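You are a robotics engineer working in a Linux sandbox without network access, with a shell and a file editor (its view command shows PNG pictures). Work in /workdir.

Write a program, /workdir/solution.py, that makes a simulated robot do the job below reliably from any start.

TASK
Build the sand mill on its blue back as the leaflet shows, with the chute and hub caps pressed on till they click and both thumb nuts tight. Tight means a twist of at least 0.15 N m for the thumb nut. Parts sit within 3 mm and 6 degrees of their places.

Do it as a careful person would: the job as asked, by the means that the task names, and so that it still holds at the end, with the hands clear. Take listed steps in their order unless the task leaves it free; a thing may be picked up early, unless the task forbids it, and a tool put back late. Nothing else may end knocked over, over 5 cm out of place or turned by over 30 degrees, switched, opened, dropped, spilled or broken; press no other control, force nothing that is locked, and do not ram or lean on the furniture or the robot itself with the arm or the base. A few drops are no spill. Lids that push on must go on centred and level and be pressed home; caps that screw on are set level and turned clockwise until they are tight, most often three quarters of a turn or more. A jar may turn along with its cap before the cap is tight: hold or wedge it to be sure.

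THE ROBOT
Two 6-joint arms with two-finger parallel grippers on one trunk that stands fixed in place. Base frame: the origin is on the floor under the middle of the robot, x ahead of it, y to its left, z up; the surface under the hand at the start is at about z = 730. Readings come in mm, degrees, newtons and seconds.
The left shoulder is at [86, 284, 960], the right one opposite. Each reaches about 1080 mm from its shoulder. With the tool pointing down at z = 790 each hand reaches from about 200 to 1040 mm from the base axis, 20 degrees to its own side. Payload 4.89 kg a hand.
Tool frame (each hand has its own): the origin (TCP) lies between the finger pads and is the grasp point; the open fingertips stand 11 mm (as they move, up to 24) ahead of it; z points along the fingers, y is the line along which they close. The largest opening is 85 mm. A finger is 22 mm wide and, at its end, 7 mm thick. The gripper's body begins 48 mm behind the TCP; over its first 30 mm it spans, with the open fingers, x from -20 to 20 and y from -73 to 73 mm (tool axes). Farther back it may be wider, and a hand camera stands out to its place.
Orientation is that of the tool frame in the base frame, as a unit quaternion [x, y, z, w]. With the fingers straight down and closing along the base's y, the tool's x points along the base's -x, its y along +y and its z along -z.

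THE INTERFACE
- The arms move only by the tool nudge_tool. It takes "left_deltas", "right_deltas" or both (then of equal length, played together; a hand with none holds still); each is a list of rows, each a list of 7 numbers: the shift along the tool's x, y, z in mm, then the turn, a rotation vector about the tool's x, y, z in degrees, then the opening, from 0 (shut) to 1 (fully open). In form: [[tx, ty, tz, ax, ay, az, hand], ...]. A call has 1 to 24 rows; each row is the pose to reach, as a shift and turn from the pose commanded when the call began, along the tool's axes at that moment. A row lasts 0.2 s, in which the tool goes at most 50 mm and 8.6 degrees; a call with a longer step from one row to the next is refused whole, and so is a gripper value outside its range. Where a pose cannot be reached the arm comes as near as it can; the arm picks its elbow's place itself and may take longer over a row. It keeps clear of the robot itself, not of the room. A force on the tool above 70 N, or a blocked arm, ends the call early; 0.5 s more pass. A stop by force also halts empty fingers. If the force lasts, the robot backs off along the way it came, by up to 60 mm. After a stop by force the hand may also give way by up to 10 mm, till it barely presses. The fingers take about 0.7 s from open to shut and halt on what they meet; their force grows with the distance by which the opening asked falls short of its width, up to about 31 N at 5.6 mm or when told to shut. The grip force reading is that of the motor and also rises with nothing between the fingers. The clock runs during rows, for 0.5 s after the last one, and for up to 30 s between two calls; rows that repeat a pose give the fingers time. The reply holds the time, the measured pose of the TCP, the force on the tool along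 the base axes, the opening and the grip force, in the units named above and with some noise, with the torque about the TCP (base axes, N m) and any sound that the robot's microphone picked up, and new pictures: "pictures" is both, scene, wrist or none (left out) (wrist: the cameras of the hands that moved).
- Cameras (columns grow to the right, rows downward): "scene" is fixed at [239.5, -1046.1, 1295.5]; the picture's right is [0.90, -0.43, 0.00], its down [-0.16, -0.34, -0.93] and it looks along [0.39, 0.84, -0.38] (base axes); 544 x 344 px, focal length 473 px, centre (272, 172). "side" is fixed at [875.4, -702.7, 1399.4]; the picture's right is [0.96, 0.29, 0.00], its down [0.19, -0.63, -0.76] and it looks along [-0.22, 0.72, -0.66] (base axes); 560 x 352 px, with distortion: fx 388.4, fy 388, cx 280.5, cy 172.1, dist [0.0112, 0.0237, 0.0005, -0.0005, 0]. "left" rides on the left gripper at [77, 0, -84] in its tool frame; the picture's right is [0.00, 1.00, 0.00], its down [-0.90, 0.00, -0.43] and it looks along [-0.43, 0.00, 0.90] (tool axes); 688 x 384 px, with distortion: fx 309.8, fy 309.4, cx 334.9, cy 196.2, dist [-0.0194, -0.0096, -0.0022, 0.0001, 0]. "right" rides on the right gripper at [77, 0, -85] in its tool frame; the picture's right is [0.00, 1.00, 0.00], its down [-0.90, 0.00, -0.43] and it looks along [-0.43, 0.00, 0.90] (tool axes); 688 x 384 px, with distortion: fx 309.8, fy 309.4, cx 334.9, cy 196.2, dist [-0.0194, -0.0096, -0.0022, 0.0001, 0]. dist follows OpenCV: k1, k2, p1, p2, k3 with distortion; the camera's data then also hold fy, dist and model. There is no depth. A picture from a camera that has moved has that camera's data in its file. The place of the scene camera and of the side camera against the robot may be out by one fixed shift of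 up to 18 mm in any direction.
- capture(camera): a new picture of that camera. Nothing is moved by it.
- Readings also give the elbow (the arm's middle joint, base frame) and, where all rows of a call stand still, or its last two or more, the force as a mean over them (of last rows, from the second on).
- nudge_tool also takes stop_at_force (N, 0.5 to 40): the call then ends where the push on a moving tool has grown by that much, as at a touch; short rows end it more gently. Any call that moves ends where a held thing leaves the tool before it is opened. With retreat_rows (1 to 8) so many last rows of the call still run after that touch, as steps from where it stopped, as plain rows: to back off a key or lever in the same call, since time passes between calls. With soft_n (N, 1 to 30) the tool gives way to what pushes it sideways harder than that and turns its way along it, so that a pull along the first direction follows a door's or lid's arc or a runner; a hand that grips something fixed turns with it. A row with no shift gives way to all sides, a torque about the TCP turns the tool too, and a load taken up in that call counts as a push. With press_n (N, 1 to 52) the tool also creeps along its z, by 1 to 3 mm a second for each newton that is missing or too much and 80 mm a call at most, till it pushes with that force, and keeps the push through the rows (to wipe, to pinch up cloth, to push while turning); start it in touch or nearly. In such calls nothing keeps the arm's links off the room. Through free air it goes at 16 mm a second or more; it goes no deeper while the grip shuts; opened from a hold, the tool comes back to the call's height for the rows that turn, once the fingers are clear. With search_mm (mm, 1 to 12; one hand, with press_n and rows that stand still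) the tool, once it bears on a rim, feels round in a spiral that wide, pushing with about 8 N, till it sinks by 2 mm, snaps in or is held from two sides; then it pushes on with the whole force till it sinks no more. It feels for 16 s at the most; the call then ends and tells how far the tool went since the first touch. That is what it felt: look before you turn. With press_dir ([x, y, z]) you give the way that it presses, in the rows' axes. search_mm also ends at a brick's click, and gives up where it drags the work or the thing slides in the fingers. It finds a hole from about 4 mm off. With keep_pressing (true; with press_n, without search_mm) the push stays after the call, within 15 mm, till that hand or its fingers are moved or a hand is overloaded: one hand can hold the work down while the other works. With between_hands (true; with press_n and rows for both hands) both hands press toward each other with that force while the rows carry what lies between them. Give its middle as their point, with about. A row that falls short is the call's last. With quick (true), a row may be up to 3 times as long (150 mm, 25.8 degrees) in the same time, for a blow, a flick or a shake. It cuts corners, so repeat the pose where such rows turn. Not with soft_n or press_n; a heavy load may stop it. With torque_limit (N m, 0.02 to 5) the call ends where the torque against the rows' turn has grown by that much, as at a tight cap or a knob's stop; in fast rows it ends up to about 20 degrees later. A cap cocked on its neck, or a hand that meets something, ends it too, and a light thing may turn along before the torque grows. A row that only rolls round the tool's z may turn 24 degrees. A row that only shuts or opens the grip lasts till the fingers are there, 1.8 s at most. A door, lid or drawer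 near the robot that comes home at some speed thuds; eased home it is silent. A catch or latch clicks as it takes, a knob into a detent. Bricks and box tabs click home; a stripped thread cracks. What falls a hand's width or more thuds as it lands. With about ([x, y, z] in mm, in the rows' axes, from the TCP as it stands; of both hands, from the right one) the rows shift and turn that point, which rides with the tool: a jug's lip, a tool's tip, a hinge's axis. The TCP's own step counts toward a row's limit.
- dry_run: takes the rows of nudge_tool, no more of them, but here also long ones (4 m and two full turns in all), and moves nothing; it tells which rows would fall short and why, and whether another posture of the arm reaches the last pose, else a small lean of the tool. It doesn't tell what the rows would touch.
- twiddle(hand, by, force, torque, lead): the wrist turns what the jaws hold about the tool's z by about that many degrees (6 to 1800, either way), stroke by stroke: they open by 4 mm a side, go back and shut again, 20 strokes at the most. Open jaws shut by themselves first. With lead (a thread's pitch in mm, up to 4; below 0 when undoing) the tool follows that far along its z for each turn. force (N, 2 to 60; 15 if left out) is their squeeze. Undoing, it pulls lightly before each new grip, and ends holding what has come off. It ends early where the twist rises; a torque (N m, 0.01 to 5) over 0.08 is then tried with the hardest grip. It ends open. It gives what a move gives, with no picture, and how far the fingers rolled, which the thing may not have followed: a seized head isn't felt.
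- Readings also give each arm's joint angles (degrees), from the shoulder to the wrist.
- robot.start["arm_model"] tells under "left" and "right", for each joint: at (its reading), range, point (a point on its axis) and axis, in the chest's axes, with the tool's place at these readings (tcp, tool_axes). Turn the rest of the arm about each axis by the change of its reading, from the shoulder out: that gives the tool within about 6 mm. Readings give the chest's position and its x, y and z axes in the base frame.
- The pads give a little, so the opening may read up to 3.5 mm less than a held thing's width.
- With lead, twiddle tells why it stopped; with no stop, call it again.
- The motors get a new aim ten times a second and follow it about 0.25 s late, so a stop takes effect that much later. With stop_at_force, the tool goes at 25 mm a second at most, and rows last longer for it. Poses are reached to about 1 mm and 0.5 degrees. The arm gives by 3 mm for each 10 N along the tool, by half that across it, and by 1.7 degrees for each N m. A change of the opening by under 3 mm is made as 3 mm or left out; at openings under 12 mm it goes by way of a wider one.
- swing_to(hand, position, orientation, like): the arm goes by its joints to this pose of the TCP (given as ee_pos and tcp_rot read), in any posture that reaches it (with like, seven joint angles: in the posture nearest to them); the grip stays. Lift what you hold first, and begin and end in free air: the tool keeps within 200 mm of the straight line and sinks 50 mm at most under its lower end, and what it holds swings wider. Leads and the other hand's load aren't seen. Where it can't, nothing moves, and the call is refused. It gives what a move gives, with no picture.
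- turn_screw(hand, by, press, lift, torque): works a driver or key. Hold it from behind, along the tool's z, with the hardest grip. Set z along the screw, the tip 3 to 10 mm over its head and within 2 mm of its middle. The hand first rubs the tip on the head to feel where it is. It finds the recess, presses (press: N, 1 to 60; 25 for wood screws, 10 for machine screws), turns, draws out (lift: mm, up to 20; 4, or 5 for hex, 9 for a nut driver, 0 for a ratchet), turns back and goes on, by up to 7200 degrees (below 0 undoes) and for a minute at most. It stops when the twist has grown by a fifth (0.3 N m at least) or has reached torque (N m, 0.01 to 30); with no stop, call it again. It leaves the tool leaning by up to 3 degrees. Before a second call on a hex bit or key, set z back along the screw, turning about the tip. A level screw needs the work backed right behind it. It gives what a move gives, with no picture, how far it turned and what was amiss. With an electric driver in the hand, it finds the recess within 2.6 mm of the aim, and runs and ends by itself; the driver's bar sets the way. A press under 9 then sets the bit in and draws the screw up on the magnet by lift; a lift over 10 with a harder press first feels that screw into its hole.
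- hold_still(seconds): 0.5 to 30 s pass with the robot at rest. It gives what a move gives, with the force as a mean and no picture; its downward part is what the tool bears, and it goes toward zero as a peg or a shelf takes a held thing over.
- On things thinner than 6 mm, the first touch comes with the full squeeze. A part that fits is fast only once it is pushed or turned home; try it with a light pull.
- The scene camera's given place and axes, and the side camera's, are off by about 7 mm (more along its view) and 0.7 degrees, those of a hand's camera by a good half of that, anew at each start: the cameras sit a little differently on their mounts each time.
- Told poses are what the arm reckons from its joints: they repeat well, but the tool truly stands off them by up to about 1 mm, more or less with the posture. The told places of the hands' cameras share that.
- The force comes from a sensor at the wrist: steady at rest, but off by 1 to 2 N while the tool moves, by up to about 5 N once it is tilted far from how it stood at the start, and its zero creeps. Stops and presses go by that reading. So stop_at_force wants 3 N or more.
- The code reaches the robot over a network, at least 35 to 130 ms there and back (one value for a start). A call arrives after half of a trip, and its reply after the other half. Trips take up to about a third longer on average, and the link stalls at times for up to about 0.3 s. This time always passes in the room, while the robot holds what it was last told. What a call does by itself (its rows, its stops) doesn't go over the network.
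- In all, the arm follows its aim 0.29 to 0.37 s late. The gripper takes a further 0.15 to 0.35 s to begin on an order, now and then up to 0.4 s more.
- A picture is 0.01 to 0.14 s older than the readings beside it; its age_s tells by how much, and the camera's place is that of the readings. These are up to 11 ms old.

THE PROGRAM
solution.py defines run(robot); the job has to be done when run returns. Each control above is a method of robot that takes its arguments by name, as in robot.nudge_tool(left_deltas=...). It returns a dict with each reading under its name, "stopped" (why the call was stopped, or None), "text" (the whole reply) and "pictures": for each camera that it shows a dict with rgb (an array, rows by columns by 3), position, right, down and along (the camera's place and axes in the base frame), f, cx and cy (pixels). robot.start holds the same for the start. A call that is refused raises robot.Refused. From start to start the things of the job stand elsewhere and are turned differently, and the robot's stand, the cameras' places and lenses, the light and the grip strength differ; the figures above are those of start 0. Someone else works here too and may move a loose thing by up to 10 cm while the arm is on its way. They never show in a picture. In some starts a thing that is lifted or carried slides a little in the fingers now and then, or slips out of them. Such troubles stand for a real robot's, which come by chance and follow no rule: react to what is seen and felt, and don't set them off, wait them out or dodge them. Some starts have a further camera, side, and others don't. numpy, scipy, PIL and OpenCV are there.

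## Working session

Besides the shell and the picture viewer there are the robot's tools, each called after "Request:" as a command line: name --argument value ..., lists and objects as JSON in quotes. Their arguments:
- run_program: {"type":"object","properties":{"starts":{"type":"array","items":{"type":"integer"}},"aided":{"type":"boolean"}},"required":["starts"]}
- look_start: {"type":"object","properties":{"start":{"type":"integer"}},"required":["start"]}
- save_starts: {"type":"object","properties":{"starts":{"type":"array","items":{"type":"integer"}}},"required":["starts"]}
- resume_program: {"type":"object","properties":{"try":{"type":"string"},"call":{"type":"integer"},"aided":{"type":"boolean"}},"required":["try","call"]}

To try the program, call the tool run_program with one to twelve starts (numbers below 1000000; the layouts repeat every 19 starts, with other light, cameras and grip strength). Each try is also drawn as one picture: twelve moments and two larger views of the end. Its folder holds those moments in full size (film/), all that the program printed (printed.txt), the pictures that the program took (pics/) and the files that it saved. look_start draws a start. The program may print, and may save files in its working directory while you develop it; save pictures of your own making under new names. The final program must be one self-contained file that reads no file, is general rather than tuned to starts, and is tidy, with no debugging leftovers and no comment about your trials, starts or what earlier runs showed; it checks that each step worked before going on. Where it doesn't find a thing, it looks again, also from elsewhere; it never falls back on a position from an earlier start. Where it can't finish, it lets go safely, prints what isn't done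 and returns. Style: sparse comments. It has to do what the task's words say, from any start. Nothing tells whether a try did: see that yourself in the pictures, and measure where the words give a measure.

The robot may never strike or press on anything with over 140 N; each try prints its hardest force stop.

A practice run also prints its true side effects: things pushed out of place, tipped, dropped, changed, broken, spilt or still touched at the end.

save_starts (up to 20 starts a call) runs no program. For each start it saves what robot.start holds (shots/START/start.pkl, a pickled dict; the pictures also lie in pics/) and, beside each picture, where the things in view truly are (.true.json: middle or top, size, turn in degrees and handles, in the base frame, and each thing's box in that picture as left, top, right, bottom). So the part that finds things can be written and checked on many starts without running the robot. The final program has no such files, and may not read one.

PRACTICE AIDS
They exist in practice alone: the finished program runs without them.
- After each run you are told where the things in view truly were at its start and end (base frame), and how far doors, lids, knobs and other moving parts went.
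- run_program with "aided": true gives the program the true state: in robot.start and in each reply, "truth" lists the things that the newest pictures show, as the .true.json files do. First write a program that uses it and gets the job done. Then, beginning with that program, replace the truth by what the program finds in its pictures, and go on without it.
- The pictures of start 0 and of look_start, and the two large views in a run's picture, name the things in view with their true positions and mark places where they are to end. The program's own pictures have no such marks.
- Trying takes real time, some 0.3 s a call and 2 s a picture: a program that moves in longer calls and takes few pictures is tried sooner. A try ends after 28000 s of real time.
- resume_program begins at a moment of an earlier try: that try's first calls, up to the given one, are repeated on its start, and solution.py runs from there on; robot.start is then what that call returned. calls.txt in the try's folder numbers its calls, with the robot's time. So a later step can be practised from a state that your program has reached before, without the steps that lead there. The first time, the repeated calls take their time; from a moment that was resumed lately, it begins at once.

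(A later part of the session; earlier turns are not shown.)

View /workdir/v/s.png

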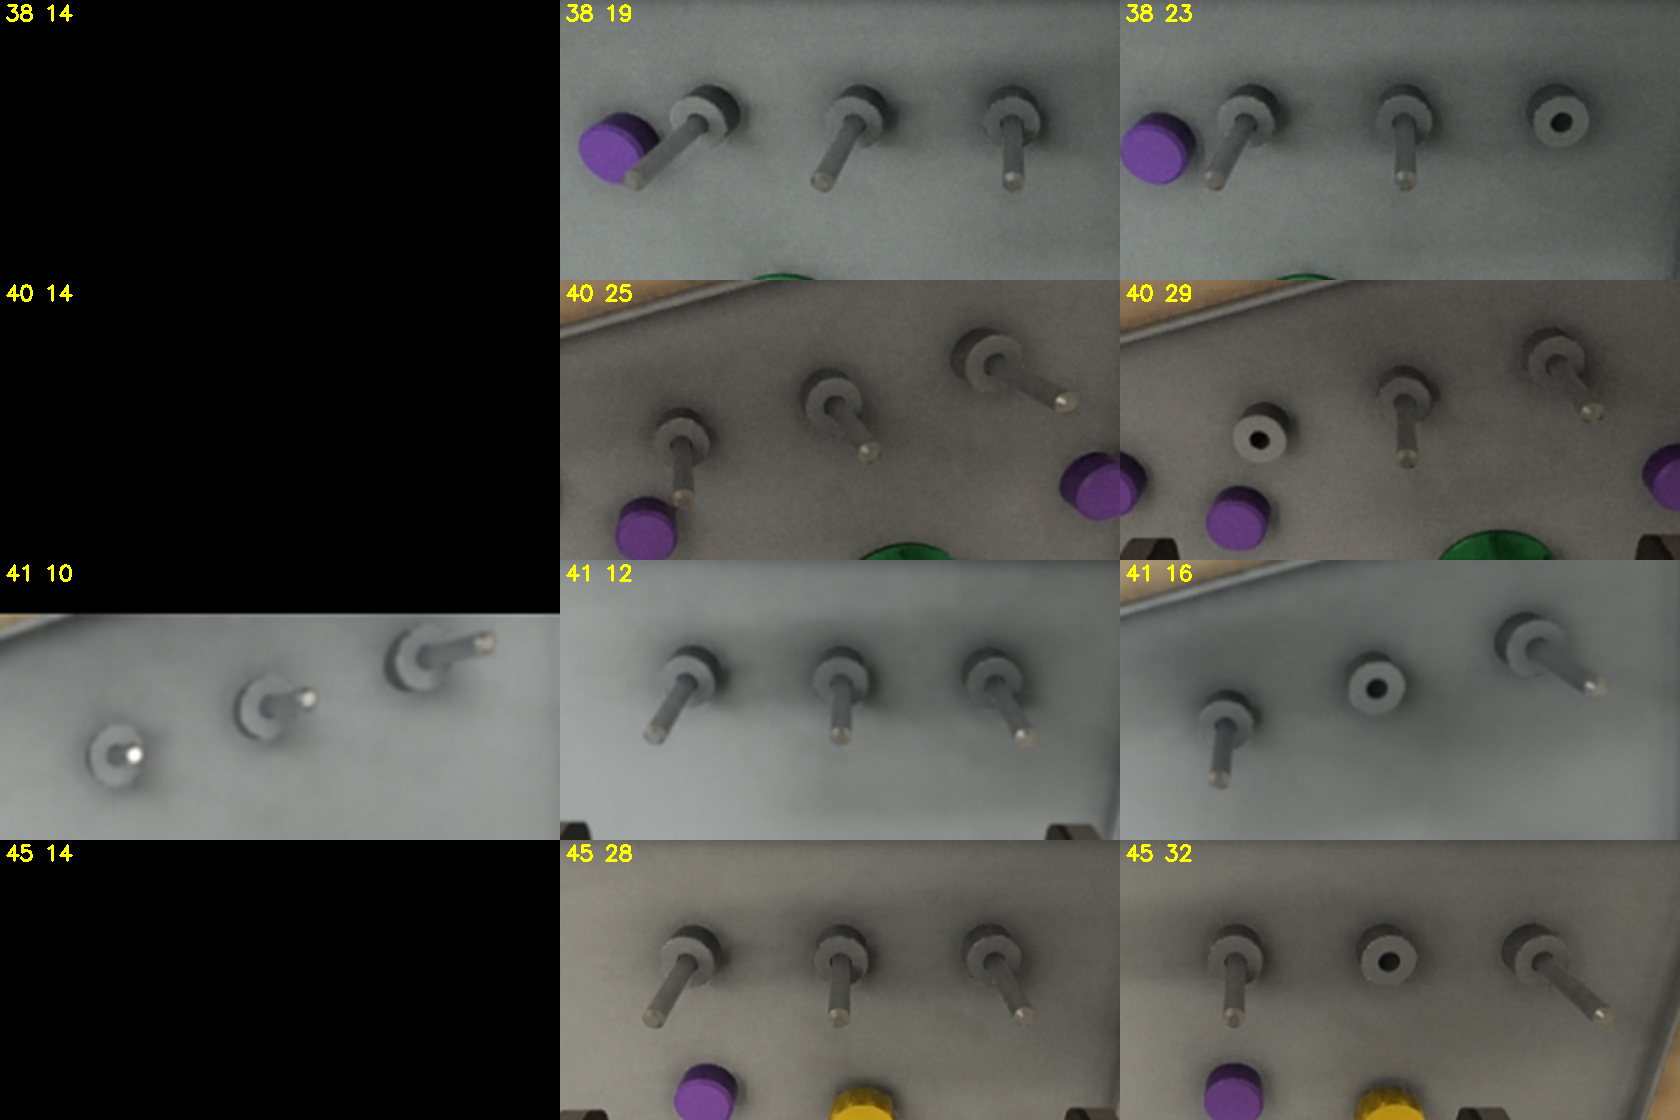

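```bash
cd /workdir && ls && wc -l src/*.py tools/*.py
```

```text
__pycache__
dim.pkl
old
pics
q0l.npy
q0r.npy
runs
shots
solution.py
src
start0
tab.txt
tools
v
   220 src/10_geom.py
   151 src/20_parts.py
   180 src/30_fit.py
   191 src/35_find.py
   214 src/50_arm.py
   137 src/60_bench.py
   127 src/70_plan.py
   523 src/80_job.py
    40 tools/ba.py
    34 tools/base.py
    27 tools/cam.py
    53 tools/data.py
   129 tools/dev.py
    84 tools/dimfit.py
    91 tools/exp2.py
   160 tools/exp3.py
    35 tools/explore1.py
    18 tools/fingfit.py
    11 tools/logger.py
    33 tools/m3.py
    38 tools/m4.py
    22 tools/m5.py
    39 tools/m6.py
    47 tools/models_dev.py
    27 tools/reach.py
    13 tools/rect.py
    11 tools/sheet.py
    13 tools/show.py
    12 tools/tab.py
    22 tools/track.py
  2702 total
```

```bash
cd /workdir && cat src/10_geom.py src/20_parts.py src/30_fit.py
```

```text
"""Builds the sand mill on its blue back, in the order of the leaflet."""
import contextlib
import functools
import itertools

import cv2
import numpy as np
from scipy.spatial import cKDTree
from scipy.spatial.transform import Rotation

HANDS = ('left', 'right')
UP = np.array([0., 0., 1.])
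TABLE = 730.


# Geometry: poses are 4 x 4 matrices, lengths are mm, angles are degrees.

def frame(p=(0, 0, 0), R=np.eye(3)):
    T = np.eye(4)
    T[:3, :3], T[:3, 3] = R, p
    return T


def turn(x=0., y=0., z=0.):
    return frame(R=Rotation.from_rotvec([x, y, z], degrees=True).as_matrix())


def shift(x=0., y=0., z=0.):
    return frame((x, y, z))


def flat(x, y, z, yaw=0.):
    return shift(x, y, z) @ turn(z=yaw)


def twist(v):
    return shift(*v[:3]) @ turn(*v[3:])


def untwist(T):
    return np.r_[T[:3, 3], Rotation.from_matrix(T[:3, :3]).as_rotvec(degrees=True)]


def inv(T):
    return frame(-T[:3, :3].T @ T[:3, 3], T[:3, :3].T)


def carry(T, points):
    return np.asarray(points, float) @ T[:3, :3].T + T[:3, 3]


def yaw_of(T):
    return np.degrees(np.arctan2(T[1, 0] - T[0, 1], T[0, 0] + T[1, 1]))


def tilt_of(T):
    return np.degrees(np.arccos(np.clip(T[2, 2], -1, 1)))


def bearing(v):
    return np.degrees(np.arctan2(v[1], v[0]))


def wrap(angle, period=360.):
    return (angle + period / 2) % period - period / 2


def norm(v):
    return np.linalg.norm(v, axis=-1)


def unit(v):
    return v / np.maximum(norm(v), 1e-9)[..., None]


def ring(n, start=0., end=360.):
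    a = np.radians(start + (end - start) * (np.arange(n) + .5) / n)
    return np.c_[np.cos(a), np.sin(a)]


def at_height(xy, z):
    return np.c_[xy, np.broadcast_to(z, len(xy))]


class Prism:
    """A convex upright solid. `edges` names those that show: top, bottom, sides."""

    def __init__(self, outline, z0, z1, edges='tbs', radius=None, bore=None):
        self.outline = np.array(outline, float)
        self.z0, self.z1, self.edges, self.radius, self.bore = z0, z1, edges, radius, bore
        self.middle = self.outline.mean(0)
        along = unit(np.roll(self.outline, -1, 0) - self.outline)
        normals = np.c_[along[:, 1], -along[:, 0]]
        if normals[0] @ (self.outline[0] - self.middle) < 0:
            normals = -normals
        self.normals = np.vstack([at_height(normals, 0), UP, -UP])
        self.limits = np.r_[(normals * self.outline).sum(1), z1, -z0]
        self.corners = np.vstack([at_height(self.outline, z0), at_height(self.outline, z1)])
        self.centre = self.corners.mean(0)
        self.size = norm(self.corners - self.centre).max()

    def gap(self, points):
        return (points @ self.normals.T - self.limits).max(1)

    def blocks(self, points, eye, margin):
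        """Whether the solid, grown by margin, lies between each point and the eye."""
        room = self.limits + margin - points @ self.normals.T
        rate = (eye - points) @ self.normals.T
        t = room / np.where(abs(rate) < 1e-9, 1e-9, rate)
        leave = np.where(rate > -1e-9, t, 1).min(1)
        return np.where(rate > -1e-9, 0, t).max(1) < np.minimum(leave, 1)

    def rim(self, spacing):
        """Points round the outline, with tangents and outward normals."""
        if self.radius:
            out = ring(max(12, int(2 * np.pi * self.radius / spacing)))
            return self.middle + self.radius * out, np.c_[-out[:, 1], out[:, 0]], out
        rows = []
        for a, b, out in zip(self.outline, np.roll(self.outline, -1, 0), self.normals):
            n = max(1, int(norm(b - a) / spacing - .37))
            rows += [[*(a + (b - a) * (i + 1) / (n + 1)), *unit(b - a), *out[:2]] for i in range(n)]
        return np.hsplit(np.array(rows), 3)

    def skin(self, spacing):
        xy = np.vstack([self.rim(spacing)[0], self.outline[:0 if self.radius else None]])
        heights = np.linspace(self.z0, self.z1, int((self.z1 - self.z0) / spacing / 1.5) + 2)
        return np.vstack([at_height(xy, z) for z in heights])


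def cylinder(x, y, r, z0, z1, edges='tbs', bore=None):
    return Prism(np.array([x, y]) + r * ring(20), z0, z1, edges, r, bore)


def box(x0, x1, y0, y1, z0, z1, edges='tbs'):
    return Prism([(x0, y0), (x1, y0), (x1, y1), (x0, y1)], z0, z1, edges)


def beam(a, b, width, z0, z1, edges='tbs', trim=0.):
    a, b = np.array(a, float), np.array(b, float)
    along = unit(b - a)
    side = np.array([-along[1], along[0]]) * width / 2
    a, b = a + trim * along, b - trim * along
    return Prism([a - side, b - side, b + side, a + side], z0, z1, edges)


class Shape:
    """A thing made of prisms, with points sampled along its edges."""

    def __init__(self, solids, spacing=1.5):
        self.solids = solids
        fixed, rounded = [], [np.zeros((0, 4))]
        for s in solids:
            xy, along, out = s.rim(spacing)
            for key, z, inward in (('t', s.z1, -.3), ('b', s.z0, .3)):
                if key in s.edges:
                    fixed.append(np.c_[at_height(xy, z), at_height(along, 0),
                                       at_height(xy + .4 * out, z + inward)])
            if s.bore:
                out = ring(16)
                points = at_height(s.middle + s.bore * out, s.z1)
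                fixed.append(np.c_[points, -out[:, 1], out[:, 0], np.zeros(16), points + UP])
            n = int((s.z1 - s.z0) / spacing - .37)
            if 's' not in s.edges or n < 2:
                continue
            zs = np.linspace(s.z0, s.z1, n + 2)[1:-1]
            if s.radius:
                rounded.append(np.c_[np.tile(s.middle, (n, 1)), zs, np.full(n, s.radius)])
                continue
            sides = s.normals[:-2]
            for corner, a, b in zip(s.outline, sides, np.roll(sides, 1, 0)):
                if a @ b < .85:
                    points = at_height(np.tile(corner, (n, 1)), zs)
                    fixed.append(np.c_[points, np.tile(UP, (n, 1)), points + .4 * (a + b)])
        fixed = np.vstack(fixed or [np.zeros((0, 9))])
        self.points, self.tangents = fixed[:, :3], fixed[:, 3:6]
        self.rounded = np.vstack(rounded)
        self.bare = np.r_[self.gap(fixed[:, 6:]) > 0, np.ones(2 * len(self.rounded), bool)]
        self.corners = np.vstack([s.corners for s in solids])
        self.low, self.high = self.corners.min(0), self.corners.max(0)
        self.centre = (self.low + self.high) / 2
        self.size = norm(self.corners - self.centre).max()
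        self.splits = np.cumsum([len(s.corners) for s in solids])[:-1]
        self.skin = np.vstack([s.skin(2 * spacing) for s in solids])

    def gap(self, points):
        return np.min([s.gap(points) for s in self.solids], 0)

    def edges(self, eye):
        """Edge points and their directions, with the cylinders' outlines as seen from the eye."""
        axis, r = self.rounded[:, :3], self.rounded[:, 3:]
        to_eye = eye[:2] - axis[:, :2]
        ahead = unit(to_eye)
        k = np.minimum(r / norm(to_eye)[:, None], 1)
        side = np.c_[-ahead[:, 1], ahead[:, 0]] * np.sqrt(1 - k * k)
        outlines = [axis + at_height(r * (k * ahead + sign * side), 0) for sign in (1, -1)]
        return (np.vstack([self.points, *outlines]),
                np.vstack([self.tangents, np.tile(UP, (2 * len(axis), 1))]))

    def hides(self, points, eye, margin):
        hidden = np.zeros(len(points), bool)
        rays = unit(points - eye)
        if not (norm(np.cross(rays, self.centre - eye)) < self.size + abs(margin)).any():
            return hidden
        for s in self.solids:
            near = np.flatnonzero(~hidden & (norm(np.cross(rays, s.centre - eye)) < s.size + abs(margin)))
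            if len(near):
                hidden[near] = s.blocks(points[near], eye, margin)
        return hidden


class Body:
    """A shape at a pose, in the base frame or, if a hand is named, in that hand's tool frame."""

    def __init__(self, shape, pose, hand=None):
        self.shape, self.pose, self.hand = shape, pose, hand

    @property
    def centre(self):
        return carry(self.pose, self.shape.centre)


# The kit. Each part's frame is at its underside and is turned like the back's when it is built in.

POSTS = [(-31, 88), (-31, -106)]
PINS = [(31, 88), (31, -106)]
BOSSES = [(12, 38), (-14, -14), (12, -66)]
PEG = (-36, 44)
PLATE, BOSS_TOP, PEG_TOP, PIN_TOP, POST_TOP, SLEEVE_TOP, AXLE_TOP = 5, 13, 17, 35, 64, 46, 57
BAR_THICK, COLLAR, TRAY_FLOOR, SOCKET_TOP, RAILS = 5.3, 11.6, 4, 11.6, 8
BAR_TOP = SLEEVE_TOP + BAR_THICK
KNOTS = [POSTS[0], *BOSSES, POSTS[1]]


def back_shape():
    corner = np.array([38.35, 107.7]) + 12 * ring(7, -4, 97)
    outline = [(-59.9, -120), (59.9, -120), *corner, *(corner * [-1, 1])[::-1]]
    return Shape([Prism(outline, .8, PLATE), box(-39.6, -32.4, 40.3, 47.5, PLATE, PEG_TOP)]
                 + [cylinder(x, y, 7.6, PLATE, BOSS_TOP, bore=3.05) for x, y in BOSSES]
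                 + [cylinder(x, y, 2.85, PLATE, PIN_TOP - 2, 'bs') for x, y in PINS]
                 + [cylinder(x, y, 2.85, PLATE, POST_TOP - 2, 'bs') for x, y in POSTS])


def wheel_shape():
    solids = [cylinder(0, 0, 25.9, 0, 2.5), cylinder(0, 0, 6.9, 2.5, 29.7, 't', 3.3)]
    for angle in range(0, 360, 60):
        a, b, c, d = carry(turn(z=angle), [(6, 0, 0), (19.1, 0, 0), (18.5, -.2, 0), (24.3, 4.8, 0)])[:, :2]
        solids += [beam(a, b, 2.3, 2.5, 27.6, 'tb'), beam(c, d, 2.3, 2.5, 27.6)]
    return Shape(solids)


def bar_shape():
    solids = [cylinder(x, y, 11.9, 0, BAR_THICK + .1, bore=3.9) for x, y in POSTS]
    for x, y in BOSSES:
        solids += [cylinder(x, y, 12, 0, BAR_THICK), cylinder(x, y, 6.3, BAR_THICK, COLLAR, bore=3.95)]
    for a, b in zip(KNOTS, KNOTS[1:]):
        solids += [beam(a, b, 14.9, 0, BAR_THICK, 'tb'), beam(a, b, 11.8, BAR_THICK, 10.5, trim=17.2)]
    return Shape(solids)


def tray_outline(radius):
    middles = [(116.5, 126.5), (-116.5, 126.5), (-116.5, -126.5), (116.5, -126.5)]
    return np.vstack([m + radius * ring(3, 90 * i - 22.5, 90 * i + 112.5) for i, m in enumerate(middles)])


SLEEVES = [cylinder(x, 0, 6.9, 0, 40.6, bore=3.5) for x in (-31, 31)]
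SHAPES = {
    'back': back_shape(),
    'axle': Shape([cylinder(0, 0, 2.85, 0, 51.5)]),
    'socket': Shape([cylinder(0, 0, 8.8, 0, SOCKET_TOP)]),
    'stand': Shape([cylinder(0, 0, 8.8, 0, SOCKET_TOP), cylinder(0, 0, 2.85, SOCKET_TOP, 51.5, 'ts')]),
    'tray': Shape([Prism(tray_outline(13), 0, 14, 'tb'), Prism(tray_outline(8.5), 0, 14, '')], 2.5),
    'leaflet': Shape([box(-1, 1, -210, 210, 0, 297)], 6),
    'chute': Shape([box(-7.8, 7.8, -7.8, 7.8, 0, 33.7), beam((5.25, -6.4), (13, -23.7), 2.7, 0, 33.7)], 1.2),
    'wheel': wheel_shape(),
    'hopper': Shape([Prism([(-8, -16), (8, -16), (35.9, 33.9), (-35.9, 33.9)], 0, 40.6),
                     box(-26, 26, -2, 2, 0, 40.6, 'tb'), *SLEEVES]),
    'foot': Shape([box(-55.7, 55.7, -13.9, -9.2, 0, 40.5), *SLEEVES,
                   *[box(x - 3, x + 3, -11, -5, 0, 40.5, 'tb') for x in (-31, 31)]]),
    'bar': bar_shape(),
    'nut': Shape([cylinder(0, 0, 12.1, 0, 14.9, 't', 3.2), cylinder(0, 0, 12.3, 0, 13, 'bs')], 1.2),
    'cap': Shape([cylinder(0, 0, 10.9, 0, 10.5)], 1.2),
}
PERIOD = {'tray': 180, 'wheel': 60, 'nut': 15, 'cap': 15, 'axle': 15}
STEPS = ([('axle', None, shift(*boss, PLATE)) for boss in BOSSES]
         + [('chute', 'pink', shift(*PEG, PLATE))]
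         + [('wheel', colour, shift(*boss, BOSS_TOP)) for colour, boss in zip(('red', 'yellow', 'green'), BOSSES)]
         + [('hopper', 'orange', shift(0, POSTS[0][1], PLATE)), ('foot', 'teal', shift(0, POSTS[1][1], PLATE)),
            ('bar', 'white', shift(z=SLEEVE_TOP))]
         + [('nut', 'yellow', shift(*post, BAR_TOP)) for post in POSTS]
         + [('cap', 'purple', shift(*boss, BAR_TOP)) for boss in BOSSES])

# How high over its seat each part first meets what it goes on.
ENTRY = {'axle': BOSS_TOP - PLATE, 'chute': PEG_TOP - PLATE, 'wheel': AXLE_TOP - BOSS_TOP, 'hopper': POST_TOP - PLATE,
         'foot': POST_TOP - PLATE, 'bar': POST_TOP - SLEEVE_TOP, 'nut': POST_TOP - BAR_TOP, 'cap': COLLAR - BAR_THICK}
# How high over its seat a part may stand once it has gone on, before it is pressed or screwed down.
STANDOFF = {'chute': 4, 'nut': 9, 'cap': 4}


class Thing(Body):
    """Once it is built in, `seat` is its pose on the back."""

    def __init__(self, kind, colour, pose=np.eye(4)):
        super().__init__(SHAPES[kind], pose)
        self.kind, self.colour, self.seat = kind, colour, None


# The hand.

DOWN = turn(y=180)


def fingertip(opening):
    """How far the fingertips stand ahead of the TCP."""
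    return np.sqrt(57.15 ** 2 - (opening / 2 - 5.4) ** 2) - 32.3


def fingers(opening):
    tip, solids = fingertip(opening), []
    for half, inner, outer, start, end in ((11.2, 0, 7.5, 0, 38), (9, 7, 14, 9, 45), (13, 0, 16, 37, 60),
                                           (18, 10, 32, 43, 80)):
        for side in (1, -1):
            y = sorted((side * (opening / 2 + inner), side * (opening / 2 + outer)))
            solids.append(box(-half, half, *y, tip - end, tip - start, ''))
    return Shape(solids, 20)


@functools.lru_cache(None)
def whole_hand(opening):
    return Shape(fingers(opening).solids + [box(-20, 20, -73, 73, -78, -48, ''), box(-45, 45, -45, 45, -240, -78, ''),
                                            box(45, 105, -25, 25, -115, -58, '')], 20)


class Hold:
    """How a part is gripped: its width, the opening to come with, and places (x, y, z, yaw) for the fingertips."""

    def __init__(self, width, opening, places):
        self.width, self.opening, self.places = width, opening, places


@functools.lru_cache(None)
def grips(kind):
    """The tool's poses on a part, each with a cost for lying off the best place."""
    hold, found = HOLDS[kind], []
    leans = (0, 10, -10, 20, -20, 30, -30, 45, -45, 60, -60)
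    for place, lean, aside, short in itertools.product(hold.places, leans, (0, 4, -4), (0, 2)):
        pose = flat(*place) @ shift(z=5) @ turn(y=lean) @ DOWN @ shift(aside, 0, 5 - short - fingertip(hold.width))
        if whole_hand(hold.opening).gap(carry(inv(pose), SHAPES[kind].skin[::3])).min() > 1:
            found.append((abs(aside) + 2 * short, pose))
    return found


def round_places(x, y, z, step=15, first=0):
    return [(x, y, z, yaw) for yaw in np.arange(first, first + 360, step)]


def rib_places():
    for a, b in np.array([KNOTS[1:3], KNOTS[2:4]]):
        yield from round_places(*(a + b) / 2, 0, 180, bearing(b - a))


HOLDS = {
    'back': Hold(15.5, 32, round_places(*BOSSES[1], PLATE + 1.5, 30)),
    'axle': Hold(6, 22, round_places(0, 0, 30)),
    'chute': Hold(16, 30, round_places(0, 4, 16, 180, 90)),
    'wheel': Hold(51, 63, round_places(0, 0, 12, 60, 101.2)),
    'hopper': Hold(76, 85, round_places(0, 0, 20, 180, 90)),
    'foot': Hold(4.8, 20, round_places(0, -11.55, 22, 180)),
    'bar': Hold(14.8, 30, list(rib_places())),
    'nut': Hold(25.5, 38, round_places(0, 0, 3)),
    'cap': Hold(21.6, 31, round_places(0, 0, 5.7)),
}

# Seeing: shapes are fitted to the edges in the hands' pictures.

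class Picture:
    def __init__(self, shot, hand=None, tool=None, opening=None):
        self.rgb, self.hand, self.tool, self.opening = shot['rgb'], hand, tool, opening
        axes = Rotation.from_matrix(np.array([shot['right'], shot['down'], shot['along']]).T)
        self.told = frame(shot['position'], axes.as_matrix())
        self.f = np.array([shot['f'], shot.get('fy', shot['f'])])
        self.middle = np.array([shot['cx'], shot['cy']])
        self.dist = np.array(shot.get('dist', np.zeros(5)), float)
        self.size = np.array(self.rgb.shape[1::-1])
        self.mount = np.eye(4)
        self.own, self.masks = [], None
        smooth = cv2.GaussianBlur(self.rgb.astype(np.float32), (0, 0), .6)
        self.slopes = [cv2.Scharr(smooth, -1, *d, scale=1 / 32) for d in ((1, 0), (0, 1))]
        self.grain = max(.7, float(np.median(norm(self.slopes[0][::3, ::3]))))

    @property
    def camera(self):
        return self.tool @ self.mount if self.hand else self.told

    def sees(self, body):
        """The body's pose in the camera's frame."""
        return inv(self.mount if body.hand else self.camera) @ body.pose

    def project(self, points):
        x, y = (points[..., i] / np.maximum(points[..., 2], 1) for i in (0, 1))
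        k1, k2, p1, p2, k3 = self.dist
        r2 = np.minimum(x * x + y * y, 2.5)
        k = 1 + r2 * (k1 + r2 * (k2 + r2 * k3))
        bent = [x * k + 2 * p1 * x * y + p2 * (r2 + 2 * x * x), y * k + p1 * (r2 + 2 * y * y) + 2 * p2 * x * y]
        return np.stack(bent, -1) * self.f + self.middle

    def pixels(self, points):
        return self.project(carry(inv(self.camera), points))

    def inside(self, uv, border=4):
        return ((uv > border) & (uv < self.size - 1 - border)).all(-1)

    def on_level(self, uv, z):
        K = np.array([[self.f[0], 0, self.middle[0]], [0, self.f[1], self.middle[1]], [0, 0, 1]])
        xy = cv2.undistortPoints(np.array(uv, float).reshape(-1, 1, 2), K, self.dist).reshape(-1, 2)
        rays, eye = at_height(xy, 1) @ self.camera[:3, :3].T, self.camera[:3, 3]
        return eye + rays * ((z - eye[2]) / np.minimum(rays[:, 2], -1e-3))[:, None]

    def sample(self, image, uv):
        grid = uv.reshape(-1, uv.shape[-2], 2).astype(np.float32)
        out = cv2.remap(image, grid, None, cv2.INTER_LINEAR, borderMode=cv2.BORDER_REPLICATE)
        return out.reshape(uv.shape[:-1] + image.shape[2:])


class Trace:
    """The visible edge points of one body in one picture, and the picture's edges near them."""

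    def __init__(self, picture, body, others, reach):
        self.picture, self.body = picture, body
        T = picture.sees(body)
        eye = inv(T)[:3, 3]
        points, tangents = body.shape.edges(eye)
        seen = carry(T, points)
        keep = body.shape.bare & (seen[:, 2] > 20) & picture.inside(picture.project(seen))
        keep[keep] = ~body.shape.hides(points[keep], eye, -.12)
        self.unhidden = keep.sum()
        for other in others:
            if other is not body and other.hand in (None, picture.hand) and keep.any():
                back = inv(picture.sees(other))
                margin = 1. if other.hand and not body.hand else -.12
                keep[keep] = ~other.shape.hides(carry(back, seen[keep]), back[:3, 3], margin)
        uv = picture.project(seen)
        along = picture.project(carry(T, points + tangents)) - uv
        keep &= norm(along) > .15 * picture.f[0] / np.maximum(seen[:, 2], 1)
        self.index = np.flatnonzero(keep)
        self.points, self.uv, along = points[keep], uv[keep], along[keep]
        self.weight = np.minimum(norm(along) / 2, 1)
        along = unit(along)
        self.normal = np.c_[-along[:, 1], along[:, 0]]
        self.found, self.strength = np.zeros((0, 3)), np.zeros((0, 3))
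        if len(self.uv):
            self.mark_crowded()
            self.search(along, reach)

    def mark_crowded(self):
        """Edges that run close beside another are found less exactly."""
        i, j = cKDTree(self.uv).query_pairs(3.2, output_type='ndarray').T
        apart = abs(((self.uv[i] - self.uv[j]) * self.normal[i]).sum(1))
        close = (apart > .7) & (abs((self.normal[i] * self.normal[j]).sum(1)) > .9)
        self.weight[np.r_[i[close], j[close]]] *= .25

    def search(self, along, reach):
        steps = np.arange(-reach - 1, reach + 1.1, .5)
        grid = (self.uv[:, None, None] + steps[:, None] * self.normal[:, None, None]
                + np.array([-1.2, 0, 1.2])[:, None, None] * along[:, None, None])
        grid = grid.reshape(len(self.uv), -1, 2)
        slope = sum(self.picture.sample(image, grid) * n[:, None, None]
                    for image, n in zip(self.picture.slopes, self.normal.T))
        g = norm(slope.reshape(len(self.uv), 3, len(steps), 3).mean(1)) / self.picture.grain
        before, here, after = g[:, :-4], g[:, 2:-2], g[:, 4:]
        peaks = np.where((here >= g[:, 1:-3]) & (here > g[:, 3:-1]) & (here > 2), here, 0)
        curve = np.minimum(before - 2 * here + after, -1e-6)
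        place = steps[2:-2] + np.clip((before - after) / (2 * curve), -.5, .5)
        best = np.argsort(-peaks, 1)[:, :3]
        self.found = np.take_along_axis(place, best, 1)
        self.strength = np.take_along_axis(peaks, best, 1)

    def misses(self, scale):
        """For each point: pixels from the likeliest edge, that edge's strength, and the point."""
        seen = carry(self.picture.sees(self.body), self.points)
        moved = ((self.picture.project(seen) - self.uv) * self.normal).sum(1)
        off = moved[:, None] - self.found
        best = np.argmax(self.strength ** .7 / (1 + (off / scale) ** 2), 1)[:, None]
        return np.take_along_axis(off, best, 1)[:, 0], np.take_along_axis(self.strength, best, 1)[:, 0], seen

    def equations(self, scale):
        """Misses, weights, and how the misses change as the body or the camera moves."""
        miss, strength, seen = self.misses(2 * scale)
        weight = self.weight * strength ** 2 / (strength ** 2 + 36) / (1 + (miss / scale) ** 2) ** 2
        n = self.normal * self.picture.f / seen[:, 2:]
        pull = np.c_[n, -(n * seen[:, :2]).sum(1) / seen[:, 2]]
        own = pull @ self.picture.sees(self.body)[:3, :3]
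        by_body = np.c_[own, np.radians(np.cross(self.points, own))]
        return miss, weight, by_body, -np.c_[pull, np.radians(np.cross(seen, pull))]

    def hits(self):
        miss, strength, _ = self.misses(1.)
        return (abs(miss) < 1) & (strength > 2.5)


def freedom(spread, about=np.eye(4)):
    """A body's likely errors (3 shifts, 3 turns), given along the axes of a frame within the body."""
    R, p = about[:3, :3], about[:3, 3]
    lever = np.radians(np.cross(p, R.T).T)
    return np.block([[R, lever], [np.zeros((3, 3)), R]]) * np.array(spread, float)


WIDE = ((9, 4), (7, 3), (4, 1.5), (3, 1), (2, .7))
NEAR = ((5, 2), (3, 1), (2, .7))


def refine(pictures, free, scenery=(), steps=NEAR, mount=None):
    """Moves the bodies in `free` (body: its freedom) onto the pictures' edges; returns their traces.

    With `mount`, a freedom too, the camera's place on the hand is fitted as well."""
    bodies = list(free)
    blocks = [free[b] for b in bodies]
    if mount is not None:
        blocks += [mount] + [freedom([.2] * 3 + [.05] * 3)] * len(pictures)
    x = np.zeros(6 * len(blocks))
    everything = bodies + [b for b in scenery if b not in free]
    for reach, scale in steps:
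        traces = [(i, j, Trace(p, b, everything + p.own, reach))
                  for i, b in enumerate(bodies) for j, p in enumerate(pictures)]
        traces = [(i, j, t) for i, j, t in traces if len(t.uv)]
        for _ in range(3):
            H, g = np.eye(len(x)), x.copy()
            for i, j, trace in traces:
                miss, weight, by_body, by_camera = trace.equations(scale)
                used = {i: by_body}
                if mount is not None:
                    used.update({len(bodies): by_camera, len(bodies) + 1 + j: by_camera})
                J = np.hstack([used[k] @ blocks[k] for k in used])
                columns = np.concatenate([np.arange(6 * k, 6 * k + 6) for k in used])
                H[np.ix_(columns, columns)] += J.T @ (J * weight[:, None])
                g[columns] += J.T @ (weight * miss)
            step = -np.linalg.solve(H, g)
            x += step
            moves = [twist(block @ s) for block, s in zip(blocks, step.reshape(-1, 6))]
            for body, move in zip(bodies, moves):
                body.pose = body.pose @ move
            for picture, move in zip(pictures, moves[len(bodies) + 1:]):
                picture.mount = picture.mount @ moves[len(bodies)]
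                picture.tool = picture.tool @ picture.mount @ move @ inv(picture.mount)
    return {b: [t for i, _, t in traces if bodies[i] is b] for b in bodies}


def support(traces, least=12):
    """The share of a body's visible edge points that lie on edges of the pictures."""
    hits = np.concatenate([t.hits() for t in traces] + [np.zeros(0)])
    return hits.sum() / max(len(hits), least)
```

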